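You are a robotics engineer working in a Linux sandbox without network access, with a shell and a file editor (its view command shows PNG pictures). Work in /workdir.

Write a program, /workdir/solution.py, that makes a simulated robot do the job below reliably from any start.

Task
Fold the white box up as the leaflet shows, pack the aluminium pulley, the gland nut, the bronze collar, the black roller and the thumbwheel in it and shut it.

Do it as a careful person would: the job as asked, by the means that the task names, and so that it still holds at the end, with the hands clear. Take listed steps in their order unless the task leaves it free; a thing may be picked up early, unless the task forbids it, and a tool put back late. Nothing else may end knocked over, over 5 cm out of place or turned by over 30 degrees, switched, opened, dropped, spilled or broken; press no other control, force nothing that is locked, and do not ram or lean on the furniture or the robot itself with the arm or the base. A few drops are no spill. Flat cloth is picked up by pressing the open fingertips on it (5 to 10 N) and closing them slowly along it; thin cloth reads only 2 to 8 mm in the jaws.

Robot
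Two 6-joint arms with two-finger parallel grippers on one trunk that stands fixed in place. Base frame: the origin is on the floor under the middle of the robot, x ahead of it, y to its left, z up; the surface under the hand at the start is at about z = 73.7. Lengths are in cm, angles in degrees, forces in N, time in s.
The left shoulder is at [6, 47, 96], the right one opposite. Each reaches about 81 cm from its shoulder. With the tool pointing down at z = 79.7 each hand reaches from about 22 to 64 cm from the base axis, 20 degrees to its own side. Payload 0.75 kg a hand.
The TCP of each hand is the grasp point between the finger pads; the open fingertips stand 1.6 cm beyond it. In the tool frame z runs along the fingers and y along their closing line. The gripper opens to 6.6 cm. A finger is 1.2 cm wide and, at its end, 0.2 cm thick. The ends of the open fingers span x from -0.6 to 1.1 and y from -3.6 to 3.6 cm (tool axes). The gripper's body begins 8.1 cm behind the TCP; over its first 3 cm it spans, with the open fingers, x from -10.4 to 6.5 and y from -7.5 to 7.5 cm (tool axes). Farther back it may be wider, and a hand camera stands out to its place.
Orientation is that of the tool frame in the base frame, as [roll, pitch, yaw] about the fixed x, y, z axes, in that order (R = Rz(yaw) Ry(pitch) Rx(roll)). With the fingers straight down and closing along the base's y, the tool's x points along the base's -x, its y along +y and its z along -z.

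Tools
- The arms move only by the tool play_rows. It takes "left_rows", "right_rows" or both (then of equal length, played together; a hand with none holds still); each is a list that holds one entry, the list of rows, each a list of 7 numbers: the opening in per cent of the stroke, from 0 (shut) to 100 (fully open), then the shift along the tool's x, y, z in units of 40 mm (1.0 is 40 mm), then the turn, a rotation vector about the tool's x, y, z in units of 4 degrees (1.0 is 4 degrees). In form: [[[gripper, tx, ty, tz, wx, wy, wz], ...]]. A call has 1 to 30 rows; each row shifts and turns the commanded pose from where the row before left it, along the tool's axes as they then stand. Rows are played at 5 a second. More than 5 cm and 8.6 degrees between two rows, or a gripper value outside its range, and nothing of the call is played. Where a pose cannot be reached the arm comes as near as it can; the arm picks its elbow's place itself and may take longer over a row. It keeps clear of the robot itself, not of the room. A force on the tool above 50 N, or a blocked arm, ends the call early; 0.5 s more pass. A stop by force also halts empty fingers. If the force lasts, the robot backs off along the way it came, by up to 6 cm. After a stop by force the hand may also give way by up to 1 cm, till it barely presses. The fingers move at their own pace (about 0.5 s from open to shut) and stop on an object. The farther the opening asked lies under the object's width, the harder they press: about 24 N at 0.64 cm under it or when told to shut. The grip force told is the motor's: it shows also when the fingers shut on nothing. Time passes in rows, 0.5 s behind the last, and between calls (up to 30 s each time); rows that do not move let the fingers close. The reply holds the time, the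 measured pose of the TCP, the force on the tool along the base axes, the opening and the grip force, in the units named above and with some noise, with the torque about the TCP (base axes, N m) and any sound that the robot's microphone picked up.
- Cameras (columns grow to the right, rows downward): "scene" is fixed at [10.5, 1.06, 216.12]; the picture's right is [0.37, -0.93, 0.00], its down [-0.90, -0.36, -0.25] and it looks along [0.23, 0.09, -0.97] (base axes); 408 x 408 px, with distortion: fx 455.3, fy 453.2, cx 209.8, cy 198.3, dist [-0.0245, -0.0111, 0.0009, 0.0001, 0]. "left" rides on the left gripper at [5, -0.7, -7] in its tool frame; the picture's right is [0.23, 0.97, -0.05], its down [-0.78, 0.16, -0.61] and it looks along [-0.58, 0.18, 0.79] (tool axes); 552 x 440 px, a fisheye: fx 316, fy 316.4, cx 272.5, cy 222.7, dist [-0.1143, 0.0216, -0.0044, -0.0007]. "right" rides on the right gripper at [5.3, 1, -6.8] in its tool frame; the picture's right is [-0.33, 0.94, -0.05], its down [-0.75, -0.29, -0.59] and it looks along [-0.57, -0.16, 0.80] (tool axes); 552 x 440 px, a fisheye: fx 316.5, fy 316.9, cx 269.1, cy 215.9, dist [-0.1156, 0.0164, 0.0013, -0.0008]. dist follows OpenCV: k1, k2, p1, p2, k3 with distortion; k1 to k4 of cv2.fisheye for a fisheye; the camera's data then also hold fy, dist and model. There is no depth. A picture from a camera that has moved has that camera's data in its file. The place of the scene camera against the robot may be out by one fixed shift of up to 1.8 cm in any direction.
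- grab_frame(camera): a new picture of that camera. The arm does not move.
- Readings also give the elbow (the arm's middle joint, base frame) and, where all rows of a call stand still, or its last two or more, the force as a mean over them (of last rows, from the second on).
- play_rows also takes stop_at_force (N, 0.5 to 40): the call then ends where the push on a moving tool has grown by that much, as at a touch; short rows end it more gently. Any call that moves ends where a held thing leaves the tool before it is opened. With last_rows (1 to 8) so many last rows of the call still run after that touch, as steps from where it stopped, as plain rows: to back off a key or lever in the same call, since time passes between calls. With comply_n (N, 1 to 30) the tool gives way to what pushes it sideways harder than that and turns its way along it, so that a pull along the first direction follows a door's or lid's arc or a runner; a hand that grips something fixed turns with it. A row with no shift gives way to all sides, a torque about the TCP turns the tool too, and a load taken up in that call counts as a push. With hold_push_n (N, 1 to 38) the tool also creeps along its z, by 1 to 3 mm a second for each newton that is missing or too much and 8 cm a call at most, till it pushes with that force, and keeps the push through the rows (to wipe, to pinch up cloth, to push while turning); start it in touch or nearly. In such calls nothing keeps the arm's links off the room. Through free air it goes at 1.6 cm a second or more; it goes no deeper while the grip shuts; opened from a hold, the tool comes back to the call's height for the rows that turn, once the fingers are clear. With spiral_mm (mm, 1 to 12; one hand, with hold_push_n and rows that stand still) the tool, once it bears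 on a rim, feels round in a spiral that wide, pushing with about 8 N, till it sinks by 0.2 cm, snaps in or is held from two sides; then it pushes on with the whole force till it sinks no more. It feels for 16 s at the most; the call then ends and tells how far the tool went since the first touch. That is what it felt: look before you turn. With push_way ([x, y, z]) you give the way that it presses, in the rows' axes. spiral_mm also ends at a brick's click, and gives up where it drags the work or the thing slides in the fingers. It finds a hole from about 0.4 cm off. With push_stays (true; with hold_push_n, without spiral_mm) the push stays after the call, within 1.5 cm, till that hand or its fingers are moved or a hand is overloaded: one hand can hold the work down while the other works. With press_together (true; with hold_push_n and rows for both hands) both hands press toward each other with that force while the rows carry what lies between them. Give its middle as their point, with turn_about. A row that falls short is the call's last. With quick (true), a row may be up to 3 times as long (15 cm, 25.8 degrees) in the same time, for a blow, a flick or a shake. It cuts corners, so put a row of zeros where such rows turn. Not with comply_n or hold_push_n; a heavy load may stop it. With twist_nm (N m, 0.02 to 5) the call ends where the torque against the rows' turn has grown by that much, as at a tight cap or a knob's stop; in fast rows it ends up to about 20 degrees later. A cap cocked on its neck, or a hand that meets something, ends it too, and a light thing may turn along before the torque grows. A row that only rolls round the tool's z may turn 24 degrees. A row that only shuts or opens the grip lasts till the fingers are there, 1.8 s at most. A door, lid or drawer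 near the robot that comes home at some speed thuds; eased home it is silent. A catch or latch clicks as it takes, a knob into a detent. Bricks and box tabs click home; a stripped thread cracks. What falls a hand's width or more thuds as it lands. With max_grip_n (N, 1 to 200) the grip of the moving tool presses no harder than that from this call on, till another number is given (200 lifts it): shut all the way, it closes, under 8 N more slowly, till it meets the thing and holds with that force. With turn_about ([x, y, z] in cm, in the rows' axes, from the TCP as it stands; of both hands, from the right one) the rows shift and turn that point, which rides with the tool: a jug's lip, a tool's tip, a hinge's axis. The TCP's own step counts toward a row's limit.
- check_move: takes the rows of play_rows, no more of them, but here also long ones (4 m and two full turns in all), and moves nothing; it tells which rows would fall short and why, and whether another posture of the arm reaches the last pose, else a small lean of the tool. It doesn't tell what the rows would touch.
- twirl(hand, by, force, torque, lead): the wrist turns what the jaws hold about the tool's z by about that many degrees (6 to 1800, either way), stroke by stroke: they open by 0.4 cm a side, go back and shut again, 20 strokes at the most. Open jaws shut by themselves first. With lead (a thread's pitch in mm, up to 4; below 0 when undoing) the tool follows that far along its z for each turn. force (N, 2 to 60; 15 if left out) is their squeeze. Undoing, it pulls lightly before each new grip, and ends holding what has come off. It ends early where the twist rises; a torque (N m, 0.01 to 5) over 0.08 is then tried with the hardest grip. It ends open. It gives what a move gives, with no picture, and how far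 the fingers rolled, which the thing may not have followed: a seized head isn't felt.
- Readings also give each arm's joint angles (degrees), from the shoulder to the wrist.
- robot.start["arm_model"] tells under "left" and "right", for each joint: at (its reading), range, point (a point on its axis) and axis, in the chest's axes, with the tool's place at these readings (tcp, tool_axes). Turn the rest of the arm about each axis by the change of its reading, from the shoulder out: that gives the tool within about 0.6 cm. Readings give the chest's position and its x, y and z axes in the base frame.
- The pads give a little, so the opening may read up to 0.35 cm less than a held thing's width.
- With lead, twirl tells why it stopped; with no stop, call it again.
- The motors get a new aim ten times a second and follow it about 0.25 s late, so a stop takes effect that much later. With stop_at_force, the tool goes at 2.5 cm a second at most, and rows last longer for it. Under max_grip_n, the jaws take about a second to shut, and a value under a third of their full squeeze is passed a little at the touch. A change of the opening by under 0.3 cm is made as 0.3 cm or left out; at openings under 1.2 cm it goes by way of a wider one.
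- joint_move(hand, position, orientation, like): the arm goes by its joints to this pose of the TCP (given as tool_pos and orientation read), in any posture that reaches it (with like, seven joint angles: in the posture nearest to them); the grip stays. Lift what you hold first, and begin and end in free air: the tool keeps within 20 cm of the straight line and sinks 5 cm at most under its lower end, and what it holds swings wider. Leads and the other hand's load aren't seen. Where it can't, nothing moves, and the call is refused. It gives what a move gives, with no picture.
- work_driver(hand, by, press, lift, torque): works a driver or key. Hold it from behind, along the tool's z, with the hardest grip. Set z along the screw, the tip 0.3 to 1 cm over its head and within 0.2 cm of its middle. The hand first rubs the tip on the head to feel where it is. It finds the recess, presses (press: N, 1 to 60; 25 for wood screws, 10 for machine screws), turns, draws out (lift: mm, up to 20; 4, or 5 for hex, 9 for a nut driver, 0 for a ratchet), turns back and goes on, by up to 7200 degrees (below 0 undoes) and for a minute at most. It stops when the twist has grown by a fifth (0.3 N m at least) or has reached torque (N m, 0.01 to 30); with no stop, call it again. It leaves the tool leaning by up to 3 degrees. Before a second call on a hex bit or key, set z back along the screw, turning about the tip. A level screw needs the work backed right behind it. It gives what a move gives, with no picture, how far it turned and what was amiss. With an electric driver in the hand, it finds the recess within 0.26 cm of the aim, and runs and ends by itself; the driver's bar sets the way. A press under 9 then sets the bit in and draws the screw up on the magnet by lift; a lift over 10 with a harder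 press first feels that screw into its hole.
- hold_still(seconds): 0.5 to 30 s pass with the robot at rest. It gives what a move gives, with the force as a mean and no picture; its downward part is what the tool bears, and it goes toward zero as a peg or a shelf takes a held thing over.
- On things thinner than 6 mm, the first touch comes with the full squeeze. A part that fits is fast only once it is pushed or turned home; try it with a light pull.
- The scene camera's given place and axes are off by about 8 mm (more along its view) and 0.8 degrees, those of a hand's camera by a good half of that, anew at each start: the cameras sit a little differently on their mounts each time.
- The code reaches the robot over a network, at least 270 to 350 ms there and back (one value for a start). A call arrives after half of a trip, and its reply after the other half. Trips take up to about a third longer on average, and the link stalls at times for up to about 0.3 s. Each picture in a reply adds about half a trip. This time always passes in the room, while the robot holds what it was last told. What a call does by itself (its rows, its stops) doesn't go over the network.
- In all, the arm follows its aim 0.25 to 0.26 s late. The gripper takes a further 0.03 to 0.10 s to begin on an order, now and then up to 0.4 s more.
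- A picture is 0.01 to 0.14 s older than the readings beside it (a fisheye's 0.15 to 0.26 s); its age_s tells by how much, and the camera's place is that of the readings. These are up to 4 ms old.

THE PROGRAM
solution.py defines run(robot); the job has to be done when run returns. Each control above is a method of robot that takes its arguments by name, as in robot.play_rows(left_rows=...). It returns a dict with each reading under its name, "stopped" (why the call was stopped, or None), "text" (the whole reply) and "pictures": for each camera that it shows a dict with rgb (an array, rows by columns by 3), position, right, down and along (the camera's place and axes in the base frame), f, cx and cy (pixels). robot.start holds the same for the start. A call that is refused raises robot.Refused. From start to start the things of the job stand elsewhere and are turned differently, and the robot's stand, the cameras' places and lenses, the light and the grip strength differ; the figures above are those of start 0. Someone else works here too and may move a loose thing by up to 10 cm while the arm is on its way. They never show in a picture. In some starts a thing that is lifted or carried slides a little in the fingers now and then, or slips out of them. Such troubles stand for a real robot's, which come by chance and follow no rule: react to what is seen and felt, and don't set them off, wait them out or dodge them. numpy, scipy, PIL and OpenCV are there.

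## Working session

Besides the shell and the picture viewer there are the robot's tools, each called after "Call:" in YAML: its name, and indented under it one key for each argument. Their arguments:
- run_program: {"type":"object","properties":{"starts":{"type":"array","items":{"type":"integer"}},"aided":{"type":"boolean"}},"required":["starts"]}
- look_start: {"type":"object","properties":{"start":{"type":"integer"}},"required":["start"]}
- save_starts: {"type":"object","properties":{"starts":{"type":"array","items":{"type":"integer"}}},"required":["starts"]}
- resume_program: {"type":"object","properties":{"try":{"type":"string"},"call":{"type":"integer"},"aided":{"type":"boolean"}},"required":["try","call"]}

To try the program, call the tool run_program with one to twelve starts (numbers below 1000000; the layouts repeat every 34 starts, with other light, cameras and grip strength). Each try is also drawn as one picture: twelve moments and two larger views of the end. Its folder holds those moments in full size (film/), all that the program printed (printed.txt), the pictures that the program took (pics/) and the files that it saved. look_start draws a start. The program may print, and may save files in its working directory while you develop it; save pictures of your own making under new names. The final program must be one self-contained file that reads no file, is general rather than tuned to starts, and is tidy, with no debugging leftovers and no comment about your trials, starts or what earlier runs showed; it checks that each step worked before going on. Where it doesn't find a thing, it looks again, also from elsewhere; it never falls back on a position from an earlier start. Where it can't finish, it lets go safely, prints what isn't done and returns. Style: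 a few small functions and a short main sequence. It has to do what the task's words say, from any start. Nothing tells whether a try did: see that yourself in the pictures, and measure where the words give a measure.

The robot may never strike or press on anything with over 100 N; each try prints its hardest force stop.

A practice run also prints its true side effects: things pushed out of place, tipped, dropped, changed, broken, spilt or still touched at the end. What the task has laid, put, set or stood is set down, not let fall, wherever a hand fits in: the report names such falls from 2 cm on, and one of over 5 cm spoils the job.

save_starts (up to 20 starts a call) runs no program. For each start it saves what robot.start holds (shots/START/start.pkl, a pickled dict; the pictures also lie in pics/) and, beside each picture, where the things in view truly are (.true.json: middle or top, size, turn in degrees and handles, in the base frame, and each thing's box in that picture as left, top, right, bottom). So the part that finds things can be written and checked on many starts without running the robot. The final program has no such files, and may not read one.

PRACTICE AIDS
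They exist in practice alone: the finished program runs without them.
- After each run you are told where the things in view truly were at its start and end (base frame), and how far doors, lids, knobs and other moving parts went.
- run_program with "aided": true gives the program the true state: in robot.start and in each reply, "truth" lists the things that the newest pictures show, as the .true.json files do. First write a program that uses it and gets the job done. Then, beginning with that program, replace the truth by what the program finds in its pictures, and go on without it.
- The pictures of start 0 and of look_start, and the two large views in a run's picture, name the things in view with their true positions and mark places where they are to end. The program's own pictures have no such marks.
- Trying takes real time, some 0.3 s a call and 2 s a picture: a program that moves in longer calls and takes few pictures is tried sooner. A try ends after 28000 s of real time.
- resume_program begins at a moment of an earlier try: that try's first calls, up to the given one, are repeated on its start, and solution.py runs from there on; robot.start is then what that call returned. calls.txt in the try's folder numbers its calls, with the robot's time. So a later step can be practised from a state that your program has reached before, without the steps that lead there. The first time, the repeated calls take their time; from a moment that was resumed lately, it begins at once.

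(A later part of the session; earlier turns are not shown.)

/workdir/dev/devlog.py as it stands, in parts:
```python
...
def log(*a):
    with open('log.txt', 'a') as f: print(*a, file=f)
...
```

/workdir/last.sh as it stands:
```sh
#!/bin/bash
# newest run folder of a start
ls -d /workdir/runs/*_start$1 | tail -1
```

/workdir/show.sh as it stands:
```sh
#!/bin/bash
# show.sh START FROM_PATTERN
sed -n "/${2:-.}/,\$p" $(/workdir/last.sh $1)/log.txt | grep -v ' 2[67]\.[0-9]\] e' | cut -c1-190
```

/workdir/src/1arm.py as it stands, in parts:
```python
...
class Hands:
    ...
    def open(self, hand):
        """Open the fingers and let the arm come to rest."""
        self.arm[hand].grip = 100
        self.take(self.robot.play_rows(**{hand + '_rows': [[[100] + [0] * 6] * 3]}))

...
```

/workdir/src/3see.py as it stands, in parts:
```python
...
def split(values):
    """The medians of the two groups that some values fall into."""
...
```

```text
truly, at the start (base frame, cm): white box middle [46.2, -4.8, 73.2], turned 2.0 degrees; aluminium pulley middle [39.5, -33.7, 73.9], turned -105.0 degrees; white box inside top [46.2, -4.6, 73.3], turned 2.0 degrees; gland nut middle [44.6, 39.0, 73.9], turned 44.0 degrees; bronze collar middle [55.7, -25.5, 74.0], turned -89.0 degrees; black roller middle [27.8, 40.8, 73.9], turned 75.0 degrees; thumbwheel middle [66.2, -30.1, 73.9], turned 169.0 degrees; white box left back ear middle [33.1, 5.4, 73.2], turned to 0.0 degrees (shut 90.0, open 0.0); white box left lid wing middle [33.7, 16.0, 73.2], turned to 0.0 degrees (shut 90.0, open 0.0); white box back wall middle [45.8, 5.9, 73.2], turned to -0.0 degrees (shut 90.0, open 0.0); white box lid middle [45.4, 16.1, 73.2], turned to 0.0 degrees (shut 90.0, open 0.0); white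 box left side middle [33.5, -5.3, 73.2], turned to 0.0 degrees (shut 90.0, open 0.0); white box lid flap middle [45.0, 25.9, 73.2], turned to 0.0 degrees (shut 90.0, open 0.0); white box right lid wing middle [57.0, 16.9, 73.2], turned to 0.0 degrees (shut 90.0, open 0.0); white box right back ear middle [58.4, 6.4, 73.2], turned to 0.0 degrees (shut 90.0, open 0.0); white box left front ear middle [33.9, -16.0, 73.2], turned to -0.0 degrees (shut 90.0, open 0.0)
truly, at the end (base frame, cm): white box middle [35.7, -5.1, 73.2], turned 9.0 degrees; aluminium pulley middle [37.6, -40.2, 73.9], turned -129.0 degrees; white box inside top [35.7, -5.0, 73.3], turned 9.0 degrees; gland nut middle [44.6, 39.0, 73.9], turned 44.0 degrees; bronze collar middle [57.6, -36.4, 74.0], turned -8.0 degrees; black roller middle [27.8, 40.8, 73.9], turned 75.0 degrees; thumbwheel middle [66.2, -30.1, 73.9], turned 169.0 degrees; white box lid flap middle [30.7, 25.1, 73.2], turned to 0.2 degrees (shut 90.0, open 0.0); white box left front ear middle [28.8, -14.5, 76.6], turned to 84.8 degrees (shut 90.0, open 0.0); white box wall top middle [37.9, -17.9, 74.4], turned to 116.2 degrees (shut 90.0, open 0.0); white box lid middle [32.3, 15.5, 73.2], turned to -0.0 degrees (shut 90.0, open 0.0); white box inner wall middle [37.4, -15.3, 74.1], turned to 65.4 degrees (shut 90.0, open 0.0); white box front wall middle [37.5, -15.7, 73.6], turned to 10.2 degrees (shut 90.0, open 0.0); white box right lid wing middle [43.8, 17.7, 73.2], turned to 0.1 degrees (shut 90.0, open 0.0); white box left lid wing middle [20.7, 13.9, 73.2], turned to 0.1 degrees (shut 90.0, open 0.0)
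truly, parts that move: white box left back ear turns from 90 (shut) to 0 (open) degrees: 0 at the start, -75.3 to 159.1 on the way, 84.9 at the end; white box left lid wing turns from 90 (shut) to 0 (open) degrees: 0 at the start, 0 to 0.1 on the way, 0.1 at the end; white box back wall turns from 90 (shut) to 0 (open) degrees: -0 at the start, -1.6 to 0.5 on the way, 0 at the end; white box lid turns from 90 (shut) to 0 (open) degrees: 0 at the start, -0.1 to 1.6 on the way, -0 at the end; white box left side turns from 90 (shut) to 0 (open) degrees: 0 at the start, 0 to 160.3 on the way, 68.3 at the end; white box lid flap turns from 90 (shut) to 0 (open) degrees: 0 at the start, 0 to 0.2 on the way, 0.2 at the end; white box right lid wing turns from 90 (shut) to 0 (open) degrees: 0 at the start, 0 to 0.1 on the way, 0.1 at the end; white box right back ear turns from 90 (shut) to 0 (open) degrees: 0 at the start, -73.7 to 160.1 on the way, 85 at the end
Not done: the inner wall does not stay folded.

start 5: the program ran to its end; ended at 975 s after 463 calls; force stops 0; side effects: none; picture: runs/043_start5/film.png
truly, at the start (base frame, cm): white box middle [44.8, 9.7, 73.8], turned 41.0 degrees; aluminium pulley middle [44.2, -32.3, 74.6], turned -116.0 degrees; white box inside top [44.7, 9.8, 74.0], turned 41.0 degrees; gland nut middle [61.1, 39.1, 74.6], turned 17.0 degrees; bronze collar middle [34.8, -21.5, 74.7], turned -132.0 degrees; black roller middle [53.9, 30.7, 74.6], turned -44.0 degrees; thumbwheel middle [62.3, -18.6, 74.5], turned 67.0 degrees; white box right back ear middle [47.3, 26.1, 73.8], turned to 0.0 degrees (shut 90.0, open 0.0); white box right lid wing middle [39.6, 33.4, 73.8], turned to 0.0 degrees (shut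 90.0, open 0.0); white box back wall middle [37.7, 17.8, 73.8], turned to -0.0 degrees (shut 90.0, open 0.0); white box lid middle [31.0, 25.4, 73.8], turned to -0.0 degrees (shut 90.0, open 0.0); white box right side middle [54.4, 18.1, 73.8], turned to 0.0 degrees (shut 90.0, open 0.0); white box lid flap middle [24.6, 32.8, 73.8], turned to 0.0 degrees (shut 90.0, open 0.0); white box left front ear middle [42.4, -6.7, 73.8], turned to -0.0 degrees (shut 90.0, open 0.0); white box left side middle [35.3, 1.3, 73.8], turned to 0.0 degrees (shut 90.0, open 0.0); white box left back ear middle [28.2, 9.3, 73.8], turned to 0.0 degrees (shut 90.0, open 0.0)
truly, at the end (base frame, cm): white box middle [34.8, -4.9, 73.8], turned -1.0 degrees; aluminium pulley middle [44.2, -32.3, 74.6], turned -116.0 degrees; white box inside top [34.8, -4.7, 74.0], turned -1.0 degrees; gland nut middle [61.1, 39.1, 74.6], turned 17.0 degrees; bronze collar middle [33.6, -38.3, 74.7], turned -171.0 degrees; black roller middle [53.8, 45.9, 74.6], turned -26.0 degrees; thumbwheel middle [62.3, -18.6, 74.5], turned 67.0 degrees; white box lid flap middle [35.4, 25.8, 73.8], turned to 0.0 degrees (shut 90.0, open 0.0); white box inner wall middle [34.5, -18.0, 77.8], turned to 61.7 degrees (shut 90.0, open 0.0); white box wall top middle [34.5, -18.3, 75.2], turned to 28.1 degrees (shut 90.0, open 0.0); white box left lid wing middle [23.6, 16.6, 73.8], turned to 0.1 degrees (shut 90.0, open 0.0); white box left front ear middle [26.7, -12.8, 77.0], turned to 85.3 degrees (shut 90.0, open 0.0); white box front wall middle [34.6, -15.6, 74.4], turned to 12.7 degrees (shut 90.0, open 0.0); white box lid middle [35.2, 16.0, 73.8], turned to -0.0 degrees (shut 90.0, open 0.0); white box right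 front ear middle [42.5, -13.1, 76.9], turned to 85.2 degrees (shut 90.0, open 0.0)
truly, parts that move: white box right back ear turns from 90 (shut) to 0 (open) degrees: 0 at the start, -75.7 to 157.7 on the way, 84.5 at the end; white box right lid wing turns from 90 (shut) to 0 (open) degrees: 0 at the start, 0 to 0.1 on the way, 0.1 at the end; white box back wall turns from 90 (shut) to 0 (open) degrees: -0 at the start, -0.5 to 0.5 on the way, 0 at the end; white box lid turns from 90 (shut) to 0 (open) degrees: -0 at the start, -0 to 1.1 on the way, -0 at the end; white box right side turns from 90 (shut) to 0 (open) degrees: 0 at the start, 0 to 160.4 on the way, 77.6 at the end; white box lid flap turns from 90 (shut) to 0 (open) degrees: 0 at the start, 0 to 0 on the way, 0 at the end; white box left front ear turns from 90 (shut) to 0 (open) degrees: -0 at the start, -68.5 to 160.4 on the way, 85.3 at the end; white box left side turns from 90 (shut) to 0 (open) degrees: 0 at the start, -0.2 to 158.3 on the way, 75.5 at the end
Not done: the inner wall does not stay folded.

start 6: the program ran to its end; ended at 1021 s after 486 calls; force stops 0; side effects: none; picture: runs/043_start6/film.png
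truly, at the start (base frame, cm): white box middle [45.9, -7.3, 75.0], turned -12.0 degrees; aluminium pulley middle [49.5, 29.7, 75.8], turned -162.0 degrees; white box inside top [45.9, -7.1, 75.2], turned -12.0 degrees; gland nut middle [67.1, 29.7, 75.8], turned -14.0 degrees; bronze collar middle [51.9, -31.8, 75.9], turned 11.0 degrees; black roller middle [43.7, -30.3, 75.8], turned -121.0 degrees; thumbwheel middle [35.3, -26.7, 75.7], turned 153.0 degrees; white box left back ear middle [35.8, 5.9, 75.0], turned to 0.0 degrees (shut 90.0, open 0.0); white box left lid wing middle [39.1, 16.0, 75.0], turned to 0.0 degrees (shut 90.0, open 0.0); white box left side middle [33.4, -4.5, 75.0], turned to 0.0 degrees (shut 90.0, open 0.0); white box back wall middle [48.2, 3.2, 75.0], turned to -0.0 degrees (shut 90.0, open 0.0); white box left front ear middle [31.1, -15.0, 75.0], turned to -0.0 degrees (shut 90.0, open 0.0); white box inner wall middle [42.3, -23.4, 75.0], turned to -0.0 degrees (shut 90.0, open 0.0); white box wall top middle [42.9, -20.6, 75.0], turned to -0.0 degrees (shut 90.0, open 0.0); white box front wall middle [43.5, -17.8, 75.0], turned to -0.0 degrees (shut 90.0, open 0.0); white box lid middle [50.4, 13.1, 75.0], turned to 0.0 degrees (shut 90.0, open 0.0)
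truly, at the end (base frame, cm): white box middle [34.6, -5.8, 75.0], turned -1.0 degrees; aluminium pulley middle [60.9, 39.4, 75.8], turned -87.0 degrees; white box inside top [34.6, -5.6, 75.2], turned -1.0 degrees; gland nut middle [67.1, 29.7, 75.8], turned -14.0 degrees; bronze collar middle [57.4, -38.6, 75.9], turned 52.0 degrees; black roller middle [43.3, -40.4, 75.8], turned -165.0 degrees; thumbwheel middle [35.3, -38.2, 75.7], turned 61.0 degrees; white box lid flap middle [34.8, 24.9, 75.1], turned to 0.0 degrees (shut 90.0, open 0.0); white box wall top middle [34.4, -19.0, 76.5], turned to 68.0 degrees (shut 90.0, open 0.0); white box inner wall middle [34.5, -16.6, 76.5], turned to 105.7 degrees (shut 90.0, open 0.0); white box left front ear middle [26.0, -14.0, 78.5], turned to 81.7 degrees (shut 90.0, open 0.0); white box front wall middle [34.5, -16.5, 75.6], turned to 12.1 degrees (shut 90.0, open 0.0); white box left lid wing middle [23.1, 15.5, 75.1], turned to 0.1 degrees (shut 90.0, open 0.0); white box lid middle [34.7, 15.1, 75.1], turned to -0.0 degrees (shut 90.0, open 0.0); white box right front ear middle [42.7, -13.8, 78.4], turned to 87.1 degrees (shut 90.0, open 0.0)
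truly, parts that move: white box left back ear turns from 90 (shut) to 0 (open) degrees: 0 at the start, -67.5 to 159.9 on the way, 85.1 at the end; white box left lid wing turns from 90 (shut) to 0 (open) degrees: 0 at the start, 0 to 0.1 on the way, 0.1 at the end; white box left side turns from 90 (shut) to 0 (open) degrees: 0 at the start, 0 to 158.5 on the way, 67.2 at the end; white box back wall turns from 90 (shut) to 0 (open) degrees: -0 at the start, -2 to 0.4 on the way, 0 at the end; white box left front ear turns from 90 (shut) to 0 (open) degrees: -0 at the start, -67.5 to 161.9 on the way, 81.7 at the end; white box inner wall turns from 90 (shut) to 0 (open) degrees: -0 at the start, -0 to 138.1 on the way, 105.7 at the end; white box wall top turns from 90 (shut) to 0 (open) degrees: -0 at the start, -0.1 to 90.3 on the way, 68 at the end; white box front wall turns from 90 (shut) to 0 (open) degrees: -0 at the start, -1.7 to 90.8 on the way, 12.1 at the end
Not done: the inner wall does not stay folded.

start 8: the program ran to its end; ended at 348 s after 192 calls; force stops 3, the hardest at 50 N; side effects: none; picture: runs/043_start8/film.png
truly, at the start (base frame, cm): white box middle [42.7, 7.3, 74.7], turned -13.0 degrees; aluminium pulley middle [47.4, 45.8, 75.5], turned -64.0 degrees; white box inside top [42.8, 7.5, 74.9], turned -13.0 degrees; gland nut middle [45.3, -24.3, 75.5], turned -122.0 degrees; bronze collar middle [59.8, 39.2, 75.6], turned -95.0 degrees; black roller middle [30.6, -29.8, 75.5], turned 140.0 degrees; thumbwheel middle [35.3, -17.7, 75.4], turned -39.0 degrees; white box inner wall middle [39.0, -8.7, 74.7], turned to -0.0 degrees (shut 90.0, open 0.0); white box wall top middle [39.7, -6.0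, 74.7], turned to -0.0 degrees (shut 90.0, open 0.0); white box front wall middle [40.3, -3.2, 74.7], turned to -0.0 degrees (shut 90.0, open 0.0); white box left front ear middle [27.9, -0.3, 74.7], turned to -0.0 degrees (shut 90.0, open 0.0); white box left back ear middle [32.7, 20.5, 74.7], turned to 0.0 degrees (shut 90.0, open 0.0); white box left side middle [30.3, 10.1, 74.7], turned to 0.0 degrees (shut 90.0, open 0.0); white box left lid wing middle [36.1, 30.6, 74.7], turned to 0.0 degrees (shut 90.0, open 0.0); white box back wall middle [45.1, 17.8, 74.7], turned to -0.0 degrees (shut 90.0, open 0.0); white box right front ear middle [52.7, -6.0, 74.7], turned to -0.0 degrees (shut 90.0, open 0.0)
truly, at the end (base frame, cm): white box middle [39.4, 3.9, 74.7], turned -22.0 degrees; aluminium pulley middle [47.4, 45.8, 75.5], turned -64.0 degrees; white box inside top [39.5, 4.1, 74.9], turned -22.0 degrees; gland nut middle [45.3, -24.3, 75.5], turned -122.0 degrees; bronze collar middle [65.9, 47.7, 75.6], turned -103.0 degrees; black roller middle [30.6, -29.8, 75.5], turned 140.0 degrees; thumbwheel middle [39.4, -36.5, 75.4], turned -94.0 degrees; white box left lid wing middle [36.5, 28.0, 74.7], turned to 0.0 degrees (shut 90.0, open 0.0); white box lid flap middle [50.8, 32.4, 74.7], turned to -0.0 degrees (shut 90.0, open 0.0); white box left back ear middle [31.6, 18.6, 74.7], turned to 0.0 degrees (shut 90.0, open 0.0); white box lid middle [47.2, 23.4, 74.7], turned to 0.0 degrees (shut 90.0, open 0.0)
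truly, parts that move: white box inner wall turns from 90 (shut) to 0 (open) degrees: -0 at the start, -0 to -0 on the way, 0 at the end; white box wall top turns from 90 (shut) to 0 (open) degrees: -0 at the start, -0 to -0 on the way, -0 at the end; white box front wall turns from 90 (shut) to 0 (open) degrees: -0 at the start, -0 to 0.1 on the way, 0 at the end; white box left front ear turns from 90 (shut) to 0 (open) degrees: -0 at the start, -0 to -0 on the way, 0 at the end; white box left back ear turns from 90 (shut) to 0 (open) degrees: 0 at the start, 0 to 0 on the way, 0 at the end; white box left side turns from 90 (shut) to 0 (open) degrees: 0 at the start, 0 to 0 on the way, 0 at the end; white box left lid wing turns from 90 (shut) to 0 (open) degrees: 0 at the start, 0 to 0 on the way, 0 at the end; white box back wall turns from 90 (shut) to 0 (open) degrees: -0 at the start, -0 to -0 on the way, -0 at the end
Not done: the far side does not stay folded.

start 11: the program ran to its end; ended at 978 s after 476 calls; force stops 0; side effects: none; picture: runs/043_start11/film.png
truly, at the start (base frame, cm): white box middle [44.0, 2.5, 73.7], turned 0.0 degrees; aluminium pulley middle [47.5, 42.4, 74.5], turned 138.0 degrees; white box inside top [44.0, 2.7, 73.9], turned 0.0 degrees; gland nut middle [54.0, 37.8, 74.5], turned -105.0 degrees; bronze collar middle [40.6, -35.8, 74.6], turned -86.0 degrees; black roller middle [67.3, -23.8, 74.5], turned -90.0 degrees; thumbwheel middle [28.8, -24.9, 74.4], turned 105.0 degrees; white box left front ear middle [31.3, -8.3, 73.7], turned to -0.0 degrees (shut 90.0, open 0.0); white box wall top middle [44.1, -11.1, 73.7], turned to -0.0 degrees (shut 90.0, open 0.0); white box front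 wall middle [44.0, -8.2, 73.7], turned to -0.0 degrees (shut 90.0, open 0.0); white box inner wall middle [44.1, -13.9, 73.7], turned to -0.0 degrees (shut 90.0, open 0.0); white box left back ear middle [31.2, 13.1, 73.7], turned to 0.0 degrees (shut 90.0, open 0.0); white box left side middle [31.2, 2.4, 73.7], turned to 0.0 degrees (shut 90.0, open 0.0); white box left lid wing middle [32.2, 23.7, 73.7], turned to 0.0 degrees (shut 90.0, open 0.0); white box back wall middle [43.9, 13.3, 73.7], turned to -0.0 degrees (shut 90.0, open 0.0); white box lid middle [43.8, 23.5, 73.7], turned to 0.0 degrees (shut 90.0, open 0.0)
truly, at the end (base frame, cm): white box middle [34.8, -1.6, 73.7], turned -8.0 degrees; white box inside top [34.8, -1.4, 73.9], turned -8.0 degrees; gland nut middle [60.8, 44.3, 74.5], turned -127.0 degrees; bronze collar middle [40.6, -35.8, 74.6], turned -86.0 degrees; black roller middle [67.3, -23.8, 74.5], turned -90.0 degrees; thumbwheel middle [29.2, -36.1, 74.4], turned 71.0 degrees; white box lid flap middle [39.2, 28.8, 73.7], turned to 0.0 degrees (shut 90.0, open 0.0); white box left lid wing middle [26.3, 21.2, 73.7], turned to 0.1 degrees (shut 90.0, open 0.0); white box lid middle [37.8, 19.1, 73.7], turned to -0.0 degrees (shut 90.0, open 0.0); white box wall top middle [33.0, -14.3, 74.8], turned to 132.2 degrees (shut 90.0, open 0.0)
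truly, parts that move: white box left front ear turns from 90 (shut) to 0 (open) degrees: -0 at the start, -72.6 to 159.5 on the way, 84.9 at the end; white box wall top turns from 90 (shut) to 0 (open) degrees: -0 at the start, -0.2 to 135.8 on the way, 132.2 at the end; white box front wall turns from 90 (shut) to 0 (open) degrees: -0 at the start, -1.4 to 90.8 on the way, 9.4 at the end; white box inner wall turns from 90 (shut) to 0 (open) degrees: -0 at the start, -0 to 67.3 on the way, 49.4 at the end; white box left back ear turns from 90 (shut) to 0 (open) degrees: 0 at the start, -72.6 to 159.2 on the way, 84.5 at the end; white box left side turns from 90 (shut) to 0 (open) degrees: 0 at the start, 0 to 159.5 on the way, 76.3 at the end; white box left lid wing turns from 90 (shut) to 0 (open) degrees: 0 at the start, 0 to 0.1 on the way, 0.1 at the end; white box back wall turns from 90 (shut) to 0 (open) degrees: -0 at the start, -0.5 to 0.2 on the way, 0 at the end
Not done: the inner wall does not stay folded.

start 12: the program ran to its end; ended at 300 s after 168 calls; force stops 5, the hardest at 50 N; side effects: none; picture: runs/043_start12/film.png
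truly, at the start (base frame, cm): white box middle [43.9, 9.1, 73.3], turned 173.0 degrees; aluminium pulley middle [36.0, -40.5, 74.1], turned -73.0 degrees; white box inside top [43.9, 9.0, 73.5], turned 173.0 degrees; gland nut middle [42.1, -44.0, 74.1], turned -56.0 degrees; bronze collar middle [36.8, 37.7, 74.2], turned -108.0 degrees; black roller middle [28.2, -32.1, 74.1], turned -7.0 degrees; thumbwheel middle [58.3, 34.6, 74.0], turned -93.0 degrees; white box lid flap middle [40.1, -21.3, 73.3], turned to 0.0 degrees (shut 90.0, open 0.0); white box lid middle [41.3, -11.6, 73.3], turned to 0.0 degrees (shut 90.0, open 0.0); white box right lid wing middle [29.7, -10.5, 73.3], turned to 0.0 degrees (shut 90.0, open 0.0); white box right side middle [31.3, 10.7, 73.3], turned to 0.0 degrees (shut 90.0, open 0.0); white box left lid wing middle [52.9, -13.4, 73.3], turned to 0.0 degrees (shut 90.0, open 0.0); white box right front ear middle [32.7, 21.4, 73.3], turned to -0.0 degrees (shut 90.0, open 0.0); white box right back ear middle [30.0, 0.1, 73.3], turned to 0.0 degrees (shut 90.0, open 0.0); white box back wall middle [42.6, -1.5, 73.3], turned to -0.0 degrees (shut 90.0, open 0.0); white box front wall middle [45.3, 19.8, 73.3], turned to -0.0 degrees (shut 90.0, open 0.0)
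truly, at the end (base frame, cm): white box middle [40.2, 2.7, 73.3], turned -179.0 degrees; aluminium pulley middle [36.0, -40.5, 74.1], turned -73.0 degrees; white box inside top [40.2, 2.6, 73.5], turned -179.0 degrees; gland nut middle [42.1, -44.0, 74.1], turned -56.0 degrees; bronze collar middle [36.8, 37.7, 74.2], turned -108.0 degrees; black roller middle [28.2, -32.1, 74.1], turned -7.0 degrees; thumbwheel middle [58.3, 34.6, 74.0], turned -93.0 degrees; white box lid flap middle [40.6, -27.9, 73.3], turned to -0.0 degrees (shut 90.0, open 0.0); white box right lid wing middle [28.8, -18.7, 73.3], turned to 0.0 degrees (shut 90.0, open 0.0); white box inner wall middle [40.0, 19.2, 73.3], turned to -0.0 degrees (shut 90.0, open 0.0); white box lid middle [40.5, -18.2, 73.3], turned to 0.0 degrees (shut 90.0, open 0.0); white box wall top middle [40.1, 16.4, 73.3], turned to -0.0 degrees (shut 90.0, open 0.0); white box right front ear middle [27.4, 13.3, 73.3], turned to 0.0 degrees (shut 90.0, open 0.0)
truly, parts that move: white box lid flap turns from 90 (shut) to 0 (open) degrees: 0 at the start, 0 to 0 on the way, -0 at the end; white box lid turns from 90 (shut) to 0 (open) degrees: 0 at the start, 0 to 0 on the way, 0 at the end; white box right lid wing turns from 90 (shut) to 0 (open) degrees: 0 at the start, 0 to 0 on the way, 0 at the end; white box right side turns from 90 (shut) to 0 (open) degrees: 0 at the start, 0 to 0 on the way, -0 at the end; white box left lid wing turns from 90 (shut) to 0 (open) degrees: 0 at the start, 0 to 0 on the way, 0 at the end; white box right front ear turns from 90 (shut) to 0 (open) degrees: -0 at the start, -0 to -0 on the way, 0 at the end; white box right back ear turns from 90 (shut) to 0 (open) degrees: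 0 at the start, 0 to 0 on the way, 0 at the end; white box back wall turns from 90 (shut) to 0 (open) degrees: -0 at the start, -0 to -0 on the way, -0 at the end
Not done: the far side does not stay folded.

start 15: the program ran to its end; ended at 985 s after 458 calls; force stops 0; side effects: none; picture: runs/043_start15/film.png
truly, at the start (base frame, cm): white box middle [40.0, -10.8, 73.6], turned 0.0 degrees; aluminium pulley middle [48.7, -41.0, 74.4], turned -21.0 degrees; white box inside top [40.0, -10.7, 73.8], turned 0.0 degrees; gland nut middle [29.0, -46.1, 74.4], turned -105.0 degrees; bronze collar middle [50.5, 33.8, 74.5], turned 149.0 degrees; black roller middle [63.4, 38.6, 74.4], turned -47.0 degrees; thumbwheel middle [38.4, -36.8, 74.3], turned -54.0 degrees; white box inner wall middle [39.8, -27.3, 73.6], turned to -0.0 degrees (shut 90.0, open 0.0); white box wall top middle [39.9, -24.5, 73.6], turned to -0.0 degrees (shut 90.0, open 0.0); white box back wall middle [40.1, -0.1, 73.6], turned to -0.0 degrees (shut 90.0, open 0.0); white box front wall middle [39.9, -21.6, 73.6], turned to -0.0 degrees (shut 90.0, open 0.0); white box right front ear middle [52.6, -21.7, 73.6], turned to -0.0 degrees (shut 90.0, open 0.0); white box lid middle [40.1, 10.1, 73.6], turned to 0.0 degrees (shut 90.0, open 0.0); white box left back ear middle [27.4, -0.1, 73.6], turned to 0.0 degrees (shut 90.0, open 0.0); white box left lid wing middle [28.5, 10.5, 73.6], turned to 0.0 degrees (shut 90.0, open 0.0); white box left side middle [27.2, -10.7, 73.6], turned to 0.0 degrees (shut 90.0, open 0.0)
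truly, at the end (base frame, cm): white box middle [31.3, -0.4, 73.6], turned 10.0 degrees; aluminium pulley middle [48.7, -41.0, 74.4], turned -21.0 degrees; white box inside top [31.2, -0.3, 73.8], turned 10.0 degrees; gland nut middle [29.0, -46.1, 74.4], turned -105.0 degrees; bronze collar middle [50.5, 33.8, 74.5], turned 149.0 degrees; black roller middle [63.4, 38.6, 74.4], turned -47.0 degrees; thumbwheel middle [38.4, -36.8, 74.3], turned -54.0 degrees; white box lid flap middle [25.8, 29.5, 74.5], turned to 25.2 degrees (shut 90.0, open 0.0); white box right lid wing middle [38.9, 22.6, 73.6], turned to 0.2 degrees (shut 90.0, open 0.0); white box lid middle [27.5, 20.1, 73.6], turned to 0.0 degrees (shut 90.0, open 0.0); white box left lid wing middle [16.0, 18.3, 73.6], turned to -0.9 degrees (shut 90.0, open 0.0); white box wall top middle [32.7, -8.2, 78.8], turned to 80.8 degrees (shut 90.0, open 0.0)
truly, parts that move: white box inner wall turns from 90 (shut) to 0 (open) degrees: -0 at the start, -0 to 109.8 on the way, 98.3 at the end; white box wall top turns from 90 (shut) to 0 (open) degrees: -0 at the start, -0.2 to 98.1 on the way, 80.8 at the end; white box back wall turns from 90 (shut) to 0 (open) degrees: -0 at the start, -1.9 to 0.3 on the way, -0 at the end; white box front wall turns from 90 (shut) to 0 (open) degrees: -0 at the start, -0.6 to 90.5 on the way, 89.5 at the end; white box right front ear turns from 90 (shut) to 0 (open) degrees: -0 at the start, -76.4 to 155.7 on the way, 89.6 at the end; white box lid turns from 90 (shut) to 0 (open) degrees: 0 at the start, 0 to 2.1 on the way, 0 at the end; white box left back ear turns from 90 (shut) to 0 (open) degrees: 0 at the start, -73 to 158.3 on the way, 85.4 at the end; white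 box left lid wing turns from 90 (shut) to 0 (open) degrees: 0 at the start, -1 to 0.1 on the way, -0.9 at the end
Not done: the lid does not stay folded.

start 16: the program ran to its end; ended at 1116 s after 541 calls; force stops 2, the hardest at 61 N; side effects: none; picture: runs/043_start16/film.png
truly, at the start (base frame, cm): white box middle [43.2, -6.0, 73.7], turned 29.0 degrees; aluminium pulley middle [40.2, -34.8, 74.4], turned 12.0 degrees; white box inside top [43.1, -5.9, 73.8], turned 29.0 degrees; gland nut middle [31.4, -31.3, 74.4], turned -62.0 degrees; bronze collar middle [53.2, -29.8, 74.5], turned 45.0 degrees; black roller middle [64.6, 8.9, 74.4], turned -127.0 degrees; thumbwheel middle [39.7, 35.3, 74.4], turned 120.0 degrees; white box lid middle [32.9, 12.2, 73.7], turned to -0.0 degrees (shut 90.0, open 0.0); white box back wall middle [37.9, 3.3, 73.7], turned to -0.0 degrees (shut 90.0, open 0.0); white box left front ear middle [37.4, -21.6, 73.7], turned to -0.0 degrees (shut 90.0, open 0.0); white box lid flap middle [28.1, 20.7, 73.7], turned to 0.0 degrees (shut 90.0, open 0.0); white box right lid wing middle [42.9, 18.2, 73.7], turned to 0.0 degrees (shut 90.0, open 0.0); white box inner wall middle [51.2, -20.4, 73.7], turned to -0.0 degrees (shut 90.0, open 0.0); white box left lid wing middle [22.6, 6.8, 73.7], turned to 0.0 degrees (shut 90.0, open 0.0); white box wall top middle [49.8, -17.9, 73.7], turned to -0.0 degrees (shut 90.0, open 0.0); white box front wall middle [48.4, -15.4, 73.7], turned to -0.0 degrees (shut 90.0, open 0.0)
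truly, at the end (base frame, cm): white box middle [30.7, -0.5, 73.7], turned 7.0 degrees; aluminium pulley middle [41.4, -42.7, 74.4], turned -1.0 degrees; white box inside top [30.7, -0.3, 73.8], turned 7.0 degrees; gland nut middle [31.2, -44.8, 74.4], turned -88.0 degrees; bronze collar middle [59.5, -36.8, 74.5], turned 36.0 degrees; black roller middle [64.6, 8.9, 74.4], turned -127.0 degrees; thumbwheel middle [52.1, 43.2, 74.4], turned 165.0 degrees; white box lid flap middle [27.1, 29.8, 74.6], turned to 26.4 degrees (shut 90.0, open 0.0); white box lid middle [28.2, 20.3, 73.7], turned to 0.0 degrees (shut 90.0, open 0.0); white box right lid wing middle [39.8, 22.0, 73.7], turned to 0.2 degrees (shut 90.0, open 0.0); white box left lid wing middle [16.6, 19.3, 73.6], turned to -0.9 degrees (shut 90.0, open 0.0)
truly, parts that move: white box lid turns from 90 (shut) to 0 (open) degrees: -0 at the start, -0.1 to 1 on the way, 0 at the end; white box back wall turns from 90 (shut) to 0 (open) degrees: -0 at the start, -0.7 to 0.5 on the way, -0 at the end; white box left front ear turns from 90 (shut) to 0 (open) degrees: -0 at the start, -70 to 158.5 on the way, 89.6 at the end; white box lid flap turns from 90 (shut) to 0 (open) degrees: 0 at the start, 0 to 26.4 on the way, 26.4 at the end; white box right lid wing turns from 90 (shut) to 0 (open) degrees: 0 at the start, 0 to 0.2 on the way, 0.2 at the end; white box inner wall turns from 90 (shut) to 0 (open) degrees: -0 at the start, -0 to 110 on the way, 97.9 at the end; white box left lid wing turns from 90 (shut) to 0 (open) degrees: 0 at the start, -0.9 to 0.1 on the way, -0.9 at the end; white box wall top turns from 90 (shut) to 0 (open) degrees: -0 at the start, -0.2 to 97.2 on the way, 81.2 at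 the end
Not done: the lid does not stay folded.

start 27: the program ran to its end; ended at 333 s after 181 calls; force stops 5, the hardest at 61 N; side effects: none; picture: runs/043_start27/film.png
truly, at the start (base frame, cm): white box middle [37.9, -6.2, 73.5], turned 164.0 degrees; aluminium pulley middle [41.7, -40.4, 74.3], turned -12.0 degrees; white box inside top [37.9, -6.3, 73.7], turned 164.0 degrees; gland nut middle [32.3, 17.8, 74.3], turned -68.0 degrees; bronze collar middle [30.1, -44.7, 74.4], turned -178.0 degrees; black roller middle [44.2, -46.6, 74.3], turned 158.0 degrees; thumbwheel middle [59.1, -7.5, 74.2], turned 159.0 degrees; white box right side middle [25.7, -2.7, 73.5], turned to 0.0 degrees (shut 90.0, open 0.0); white box right back ear middle [22.8, -12.9, 73.5], turned to 0.0 degrees (shut 90.0, open 0.0); white box right front ear middle [28.7, 7.7, 73.5], turned to -0.0 degrees (shut 90.0, open 0.0); white box back wall middle [35.0, -16.5, 73.5], turned to -0.0 degrees (shut 90.0, open 0.0); white box front wall middle [40.9, 4.1, 73.5], turned to -0.0 degrees (shut 90.0, open 0.0); white box wall top middle [41.7, 6.9, 73.5], turned to -0.0 degrees (shut 90.0, open 0.0); white box inner wall middle [42.5, 9.6, 73.5], turned to -0.0 degrees (shut 90.0, open 0.0); white box right lid wing middle [20.9, -23.4, 73.5], turned to 0.0 degrees (shut 90.0, open 0.0); white box left side middle [50.2, -9.7, 73.5], turned to 0.0 degrees (shut 90.0, open 0.0)
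truly, at the end (base frame, cm): white box middle [35.5, -11.6, 73.5], turned 168.0 degrees; aluminium pulley middle [52.5, -47.7, 74.3], turned 22.0 degrees; white box inside top [35.4, -11.8, 73.7], turned 168.0 degrees; gland nut middle [30.0, 36.3, 74.3], turned -74.0 degrees; bronze collar middle [45.2, -58.1, 74.4], turned 60.0 degrees; black roller middle [44.2, -46.6, 74.3], turned 158.0 degrees; thumbwheel middle [59.1, -7.5, 74.2], turned 159.0 degrees; white box lid flap middle [28.9, -41.6, 73.5], turned to -0.0 degrees (shut 90.0, open 0.0); white box lid middle [31.0, -32.1, 73.5], turned to 0.0 degrees (shut 90.0, open 0.0); white box left lid wing middle [42.3, -34.9, 73.5], turned to 0.0 degrees (shut 90.0, open 0.0); white box right lid wing middle [19.5, -29.9, 73.5], turned to 0.0 degrees (shut 90.0, open 0.0); white box back wall middle [33.2, -22.1, 73.5], turned to 0.0 degrees (shut 90.0, open 0.0); white box left back ear middle [45.6, -24.8, 73.5], turned to 0.1 degrees (shut 90.0, open 0.0); white box right back ear middle [20.8, -19.3, 73.5], turned to 0.1 degrees (shut 90.0, open 0.0)
truly, parts that move: white box right side turns from 90 (shut) to 0 (open) degrees: 0 at the start, 0 to 0 on the way, -0 at the end; white box right back ear turns from 90 (shut) to 0 (open) degrees: 0 at the start, 0 to 0.1 on the way, 0.1 at the end; white box right front ear turns from 90 (shut) to 0 (open) degrees: -0 at the start, -0 to -0 on the way, 0 at the end; white box back wall turns from 90 (shut) to 0 (open) degrees: -0 at the start, -0 to -0 on the way, 0 at the end; white box front wall turns from 90 (shut) to 0 (open) degrees: -0 at the start, -0 to 0.2 on the way, 0.1 at the end; white box wall top turns from 90 (shut) to 0 (open) degrees: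 -0 at the start, -0.1 to -0 on the way, -0.1 at the end; white box inner wall turns from 90 (shut) to 0 (open) degrees: -0 at the start, -0 to -0 on the way, -0 at the end; white box right lid wing turns from 90 (shut) to 0 (open) degrees: 0 at the start, 0 to 0 on the way, 0 at the end
Not done: the far side does not stay folded.
```

```bash
cd /workdir; cat > sum.py <<'EOF'
import sys,glob,re,collections
for d in sorted(glob.glob(f'/workdir/runs/{sys.argv[1]}_start*'),key=lambda d:int(re.findall(r'start(\d+)',d)[0])):
    o=[]
    for l in open(d+'/log.txt'):
        w=l.split()
        if 'STEP' in l: o.append(' '+''.join(x[0] for x in w[3:])+':')
        elif 'STUCK' in l: o.append('('+re.sub(r'stopped in row \d+ |\(the readings.*?\)|; the comm.*|the force on the tool passed its limit at|the arm was |the |hand|[()]','',l[9:].strip())[:44].replace('  ',' ')+')')
        elif l.startswith('## '): o.append({'slide':'s','glance':'F','move':'m','CRASH':'CRASH'}.get(w[2] if w[1]!='CRASH' else 'CRASH',''))
    print(re.findall(r'start(\d+)',d)[0],''.join(o))
EOF
python sum.py 043 | cut -c1-420
```

```text
0  fs:sF ns:sF nfe:F nbe:F fbe:msF ffe:sF fw:FFFFF
2  fs:msF ns:mmsF nfe:F nbe:F fbe:sF ffe:sF fw:F bw:sF(left : 56 N )F(left holds nothing)F(left : 65 N )F(left : 61 N )F(left : 67 N )
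3  fs:mmsssF ns:sFF nfe:F nbe:F fbe:sF ffe:sF fw:F bw:ss(right cannot reach [27.3 18.6 82.2])ss(right cannot reach [27.2 24.5 86.7])s(box has moved)smsss(box has moved)ssss(box has moved)
4  fs:msFF ns:sF nfe:F nbe:F fbe:sF ffe:sF fw:FFFFmF
5  fs:msF ns:msF nfe:F nbe:F fbe:sF ffe:sF fw:FFFFF
6  fs:mmmmsF ns:sF nfe:F nbe:F fbe:sF ffe:sF fw:FFFFF
8  fs:mms(left : 50 N )ss(right : 50 N )s(right : 50 N )F(right : blocked on something outside)F(right : blocked on something outside)
11  fs:msF ns:sF nfe:F nbe:F fbe:msF ffe:sF fw:mFFFFF
12  fs:ss(right : 50 N )s(right : 50 N )s(right : 50 N )s(right : 50 N )s(right : 50 N )
15  fs:F ns:sF nfe:F nbe:F fbe:sF ffe:sF fw:F bw:sF(left holds nothing)sF(left holds nothing)F(left holds nothing)sF(left holds nothing)sF(left holds nothing)
16  fs:mmmssF ns:sFmsF nfe:F nbe:sF fbe:sF ffe:sF fw:F bw:sF(left holds nothing)F(left holds nothing)sF(left holds nothing)F(left : 61 N )F(left : 58 N )
27  fs:mms(right : 55 N )s(right : 51 N )ms(right : 50 N )s(right : 61 N )s(right : 61 N )
```

```bash
cd /workdir && for s in 12 27; do ./show.sh $s 'slide' | head -20 | cut -c1-230; done; grep -h survey runs/043*/log.txt | cut -c1-250
```

```text
## 120 slide [39.3 9.1 183.0] room 2.2
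   grip room [14.61 33.93  7.41 14.18 37.92  5.25 35.55 18.22 13.93]
## 151 look p26 box[40.6 8.1 178.5] err[-0.0 -0.1 0.2] Ls=0/0 cpu0.2 
## 151 slide [39.2 8.8 183.1] room 2.2
   grip room [17.6  34.36  8.19 14.18 37.94  5.22 37.57 19.21 13.78]
153 l[0.0 -17.1 10.1] e[0.03 0.29 0.37] F[-8 4 0] w6.6 Fl=0 Lid=0 Rw=0 Rs=0 Lw=0 Rfe=0 Rbe=0 B=0 F=0 box=(41.0,8.2,73.3,178.4,0) T=0 I=0 Ls=0 Lfe=0 Lbe=0 
155 r[-0.1 31.0 10.0] e[-0.11 -0.22 0.28] F[-8 -4 1] w6.6 box=(41.1,8.2,73.3,178.5,0) 
157 l[-0.5 -14.6 0.6] e[-0.54 -1.06 -0.01] F[-7 4 3] w6.6 r[0.0 30.8 0.6] e[0.01 -1.20 0.02] F[-16 -21 18] w6.6 box=(40.9,7.1,73.3,178.9,0) 
160 l[-2.9 -15.3 0.7] e[-0.19 -0.87 0.08] F[-6 3 2] w6.6 r[-0.2 30.8 0.6] e[-1.18 -1.96 -0.00] F[1 0 2] w6.6  stopped in row 6 (right hand): the force on the tool passed its limit at 50 N (t
   STUCK stopped in row 6 (right hand): the force on the tool passed its limit at 50 N (the readings are from after the stop); the commanded pose is now the measured one
161 l[-4.2 -17.1 10.3] e[0.17 -0.33 -0.20] F[7 -5 -3] w6.6  
163 l[-13.5 -35.4 30.3] e[0.01 -0.12 -0.32] F[-1 -1 -5] w6.6 box=(40.9,7.1,73.3,178.8,0) 
164 r[-1.0 32.4 10.3] e[0.27 0.34 -0.16] F[8 6 -4] w6.6  
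166 r[-10.8 52.2 30.9] e[0.39 0.21 0.21] F[6 2 4] w6.6 box=(40.9,7.1,73.3,178.9,0) 
## 180 look p28 box[40.5 6.9 178.9] err[-0.1 -0.1 0.2] Ls=70/0 cpu1.5 
## 180 slide [39.0 7.7 184.0] room 2.2
   grip room [17.87 34.58  8.29 14.23 38.03  5.11 37.78 18.95 13.3 ]
183 l[-0.0 -17.1 10.0] e[-0.03 0.25 0.36] F[-7 5 1] w6.6 box=(40.9,7.1,73.3,178.8,0) 
185 r[-0.1 31.1 10.0] e[-0.06 -0.29 0.29] F[-8 -6 1] w6.6 box=(40.9,7.1,73.3,178.9,0) 
188 l[-0.6 -14.6 0.6] e[-0.61 -1.05 -0.01] F[-7 5 6] w6.6 r[0.1 30.7 0.6] e[0.04 -1.12 0.04] F[-13 -19 13] w6.6 box=(40.6,5.9,73.3,179.6,0) 
## 164 slide [32.6 -2.5 184.0] room 2.2
   grip room [ 8.12 30.43  4.9   6.75 32.13  1.35 31.68 18.3   4.24]
172 l[-0.9 -14.2 0.8] e[9.29 -5.74 0.25] F[-10 8 4] w6.6 Rs=0 Rbe=0 Rfe=0 B=0 F=0 T=0 I=0 Rw=0 Ls=0 box=(37.7,-7.5,73.5,164.2,0) Fl=0 Lid=0 Lw=0 Lbe=0 Lfe=0 stopped in row 4 (right hand): th
   STUCK stopped in row 4 (right hand): the force on the tool passed its limit at 55 N (the readings are from after the stop); the commanded pose is now the measured one
## 192 look p28 box[37.4 -7.9 163.8] err[-0.0 -0.1 0.2] Ls=-0/-0 cpu1.4 
## 192 slide [32.3 -3.5 185.0] room 2.2
   grip room [ 7.55 30.03  4.64  6.52 31.91  1.41 30.9  17.86  4.11]
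196 l[-0.1 -17.0 10.3] e[-0.03 0.21 0.57] F[-11 9 1] w6.6 box=(37.7,-7.4,73.5,164.2,0) 
198 r[0.5 30.7 10.1] e[0.48 -0.04 0.39] F[2 -2 4] w6.6  
201 l[-0.7 -14.3 0.6] e[-1.07 -1.05 0.00] F[-2 2 2] w6.6 r[-0.1 30.7 0.8] e[-0.39 -1.11 0.19] F[-2 -1 3] w6.6 box=(37.1,-8.6,73.5,165.2,0) stopped in row 8 (right hand): the force on the too
   STUCK stopped in row 8 (right hand): the force on the tool passed its limit at 51 N (the readings are from after the stop); the commanded pose is now the measured one
203 l[-2.1 -16.0 9.9] e[0.01 -0.39 -0.35] F[10 -10 -3] w6.6  
205 l[-23.0 -47.1 30.7] e[0.40 -0.22 0.22] F[6 -2 4] w6.6  
207 r[-1.4 32.6 10.8] e[-0.16 0.17 -0.21] F[1 1 -6] w6.6 box=(37.1,-8.4,73.5,165.0,0) 
209 r[1.0 37.2 30.1] e[0.01 0.17 -0.34] F[-1 1 -5] w6.6  
## 222 look p30 box[36.8 -8.9 164.7] err[-0.1 -0.1 0.2] Ls=0/-0 cpu1.3 
225 r[-1.8 36.6 18.6] e[0.33 -0.06 0.26] F[7 -1 0] w6.6  
227  
## 227 part collar[30 -45]e[0.0 -0.0] cpu0.1 
## 227 move bronze collar right [30 -45 74] [44 -58 74] tilt 18
## 110 survey box[42.0 4.0 7.1] err[0.0 0.0 0.0]  (41.6, 4.1, 73.8, 7.0, 0) z 73.93 rms 0.27 leaf [71 -1 74] cpu6.5 pulley[50 -24]e[-0.2 0.1] thumbwheel[26 40]e[-0.0 -0.1] roller[60 -29]e[-0.2 -0.0] nut[45 -33]e[-0.2 0.1] collar[40 51]e[0.0 -0.1]
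## 112 survey box[44.7 2.6 0.4] err[0.0 0.0 0.0]  (44.0, 2.5, 73.7, 0.4, 0) z 73.81 rms 0.36 leaf [67 6 74] cpu6.3 pulley[48 42]e[-0.1 -0.1] roller[68 -24]e[-0.0 -0.0] thumbwheel[29 -25]e[-0.1 -0.0] nut[55 38]e[0.0 -0.2] collar[41 -36]e[-0.0 -0.1]
## 120 survey box[43.6 9.0 172.8] err[0.0 0.0 0.0]  (43.9, 9.1, 73.3, 173.0, 0) z 73.35 rms 0.30 leaf [69 -4 73] cpu6.5 pulley[36 -41]e[0.0 -0.0] thumbwheel[58 34]e[-0.3 -0.0] roller[28 -32]e[0.0 -0.0] collar[36 38]e[-0.1 -0.1] nut[42 -44]e[0.1 -0.1]
## 117 survey box[39.4 -10.9 -0.4] err[0.0 0.0 0.0]  (40.0, -10.8, 73.6, -0.4, 0) z 73.72 rms 0.34 leaf [69 2 74] cpu6.2 thumbwheel[38 -37]e[0.0 0.1] roller[63 39]e[-0.2 0.0] pulley[48 -41]e[0.1 0.3] nut[28 -46]e[0.1 0.1] collar[50 34]e[0.1 0.0]
## 114 survey box[43.4 -5.3 30.0] err[0.0 0.0 0.0]  (43.2, -6.0, 73.7, 29.5, 0) z 73.65 rms 0.39 leaf [71 -6 74] cpu6.4 pulley[41 -34]e[-0.0 -0.1] thumbwheel[40 36]e[0.1 -0.0] nut[32 -31]e[0.1 -0.1] roller[65 10]e[-0.0 0.0] collar[54 -29]e[0.1 -0.1]
## 116 survey box[43.8 -9.3 2.8] err[0.0 0.0 0.0]  (43.5, -9.0, 73.6, 3.4, 0) z 73.63 rms 0.28 leaf [68 4 74] cpu6.4 pulley[36 35]e[-0.2 -0.0] roller[39 -38]e[-0.0 0.1] thumbwheel[32 -28]e[-0.0 -0.0] nut[47 -34]e[-0.0 -0.0] collar[61 27]e[-0.0 0.0]
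## 118 survey box[37.7 -6.6 163.6] err[0.0 0.0 0.0]  (37.9, -6.2, 73.5, 164.1, 0) z 73.55 rms 0.35 leaf [65 -20 74] cpu6.4 thumbwheel[59 -8]e[-0.2 0.1] nut[32 18]e[-0.2 0.1] roller[43 -47]e[-0.1 0.1] pulley[41 -41]e[0.1 -0.0] collar[30 -45]e[0.2 -0.3
## 112 survey box[42.9 -11.4 -11.9] err[0.0 0.0 0.0]  (43.1, -11.1, 74.4, -11.7, 0) z 74.39 rms 0.44 leaf [70 1 74] cpu6.4 pulley[46 -42]e[-0.2 0.1] thumbwheel[53 24]e[0.0 0.0] roller[36 22]e[-0.0 -0.0] nut[39 -46]e[-0.3 0.2] collar[65 -36]e[-0.1 -0.
## 116 survey box[46.6 -4.7 2.2] err[0.0 0.0 0.0]  (46.2, -4.8, 73.2, 2.2, 0) z 73.34 rms 0.38 leaf [64 17 73] cpu6.5 pulley[40 -33]e[0.0 0.1] roller[28 41]e[0.0 -0.0] nut[45 39]e[0.0 -0.2] thumbwheel[66 -30]e[-0.3 0.1] collar[56 -25]e[0.0 -0.0]
## 112 survey box[44.9 9.9 41.6] err[0.0 0.0 0.0]  (44.8, 9.7, 73.8, 41.1, 0) z 73.85 rms 0.36 leaf [69 16 74] cpu6.4 roller[54 31]e[0.2 0.0] pulley[44 -32]e[-0.3 -0.1] nut[61 39]e[0.1 -0.2] thumbwheel[62 -18]e[-0.4 -0.1] collar[35 -21]e[-0.2 0.0]
## 118 survey box[46.1 -6.8 -11.8] err[0.0 0.0 0.0]  (45.9, -7.3, 75.0, -12.4, 0) z 75.43 rms 0.28 leaf [77 -0 75] cpu6.4 roller[44 -30]e[-0.1 -0.0] thumbwheel[36 -26]e[-0.0 0.1] pulley[49 30]e[-0.1 -0.1] nut[67 30]e[-0.2 0.0] collar[52 -31]e[0.1 0.0
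## 112 survey box[43.2 7.6 -12.4] err[0.0 0.0 0.0]  (42.7, 7.3, 74.7, -13.0, 0) z 74.11 rms 0.41 leaf [68 10 74] cpu6.3 pulley[47 46]e[-0.1 -0.0] thumbwheel[36 -17]e[-0.2 0.1] roller[31 -30]e[-0.3 -0.0] nut[46 -24]e[-0.1 -0.1] collar[60 40]e[0.0 -0.0
```

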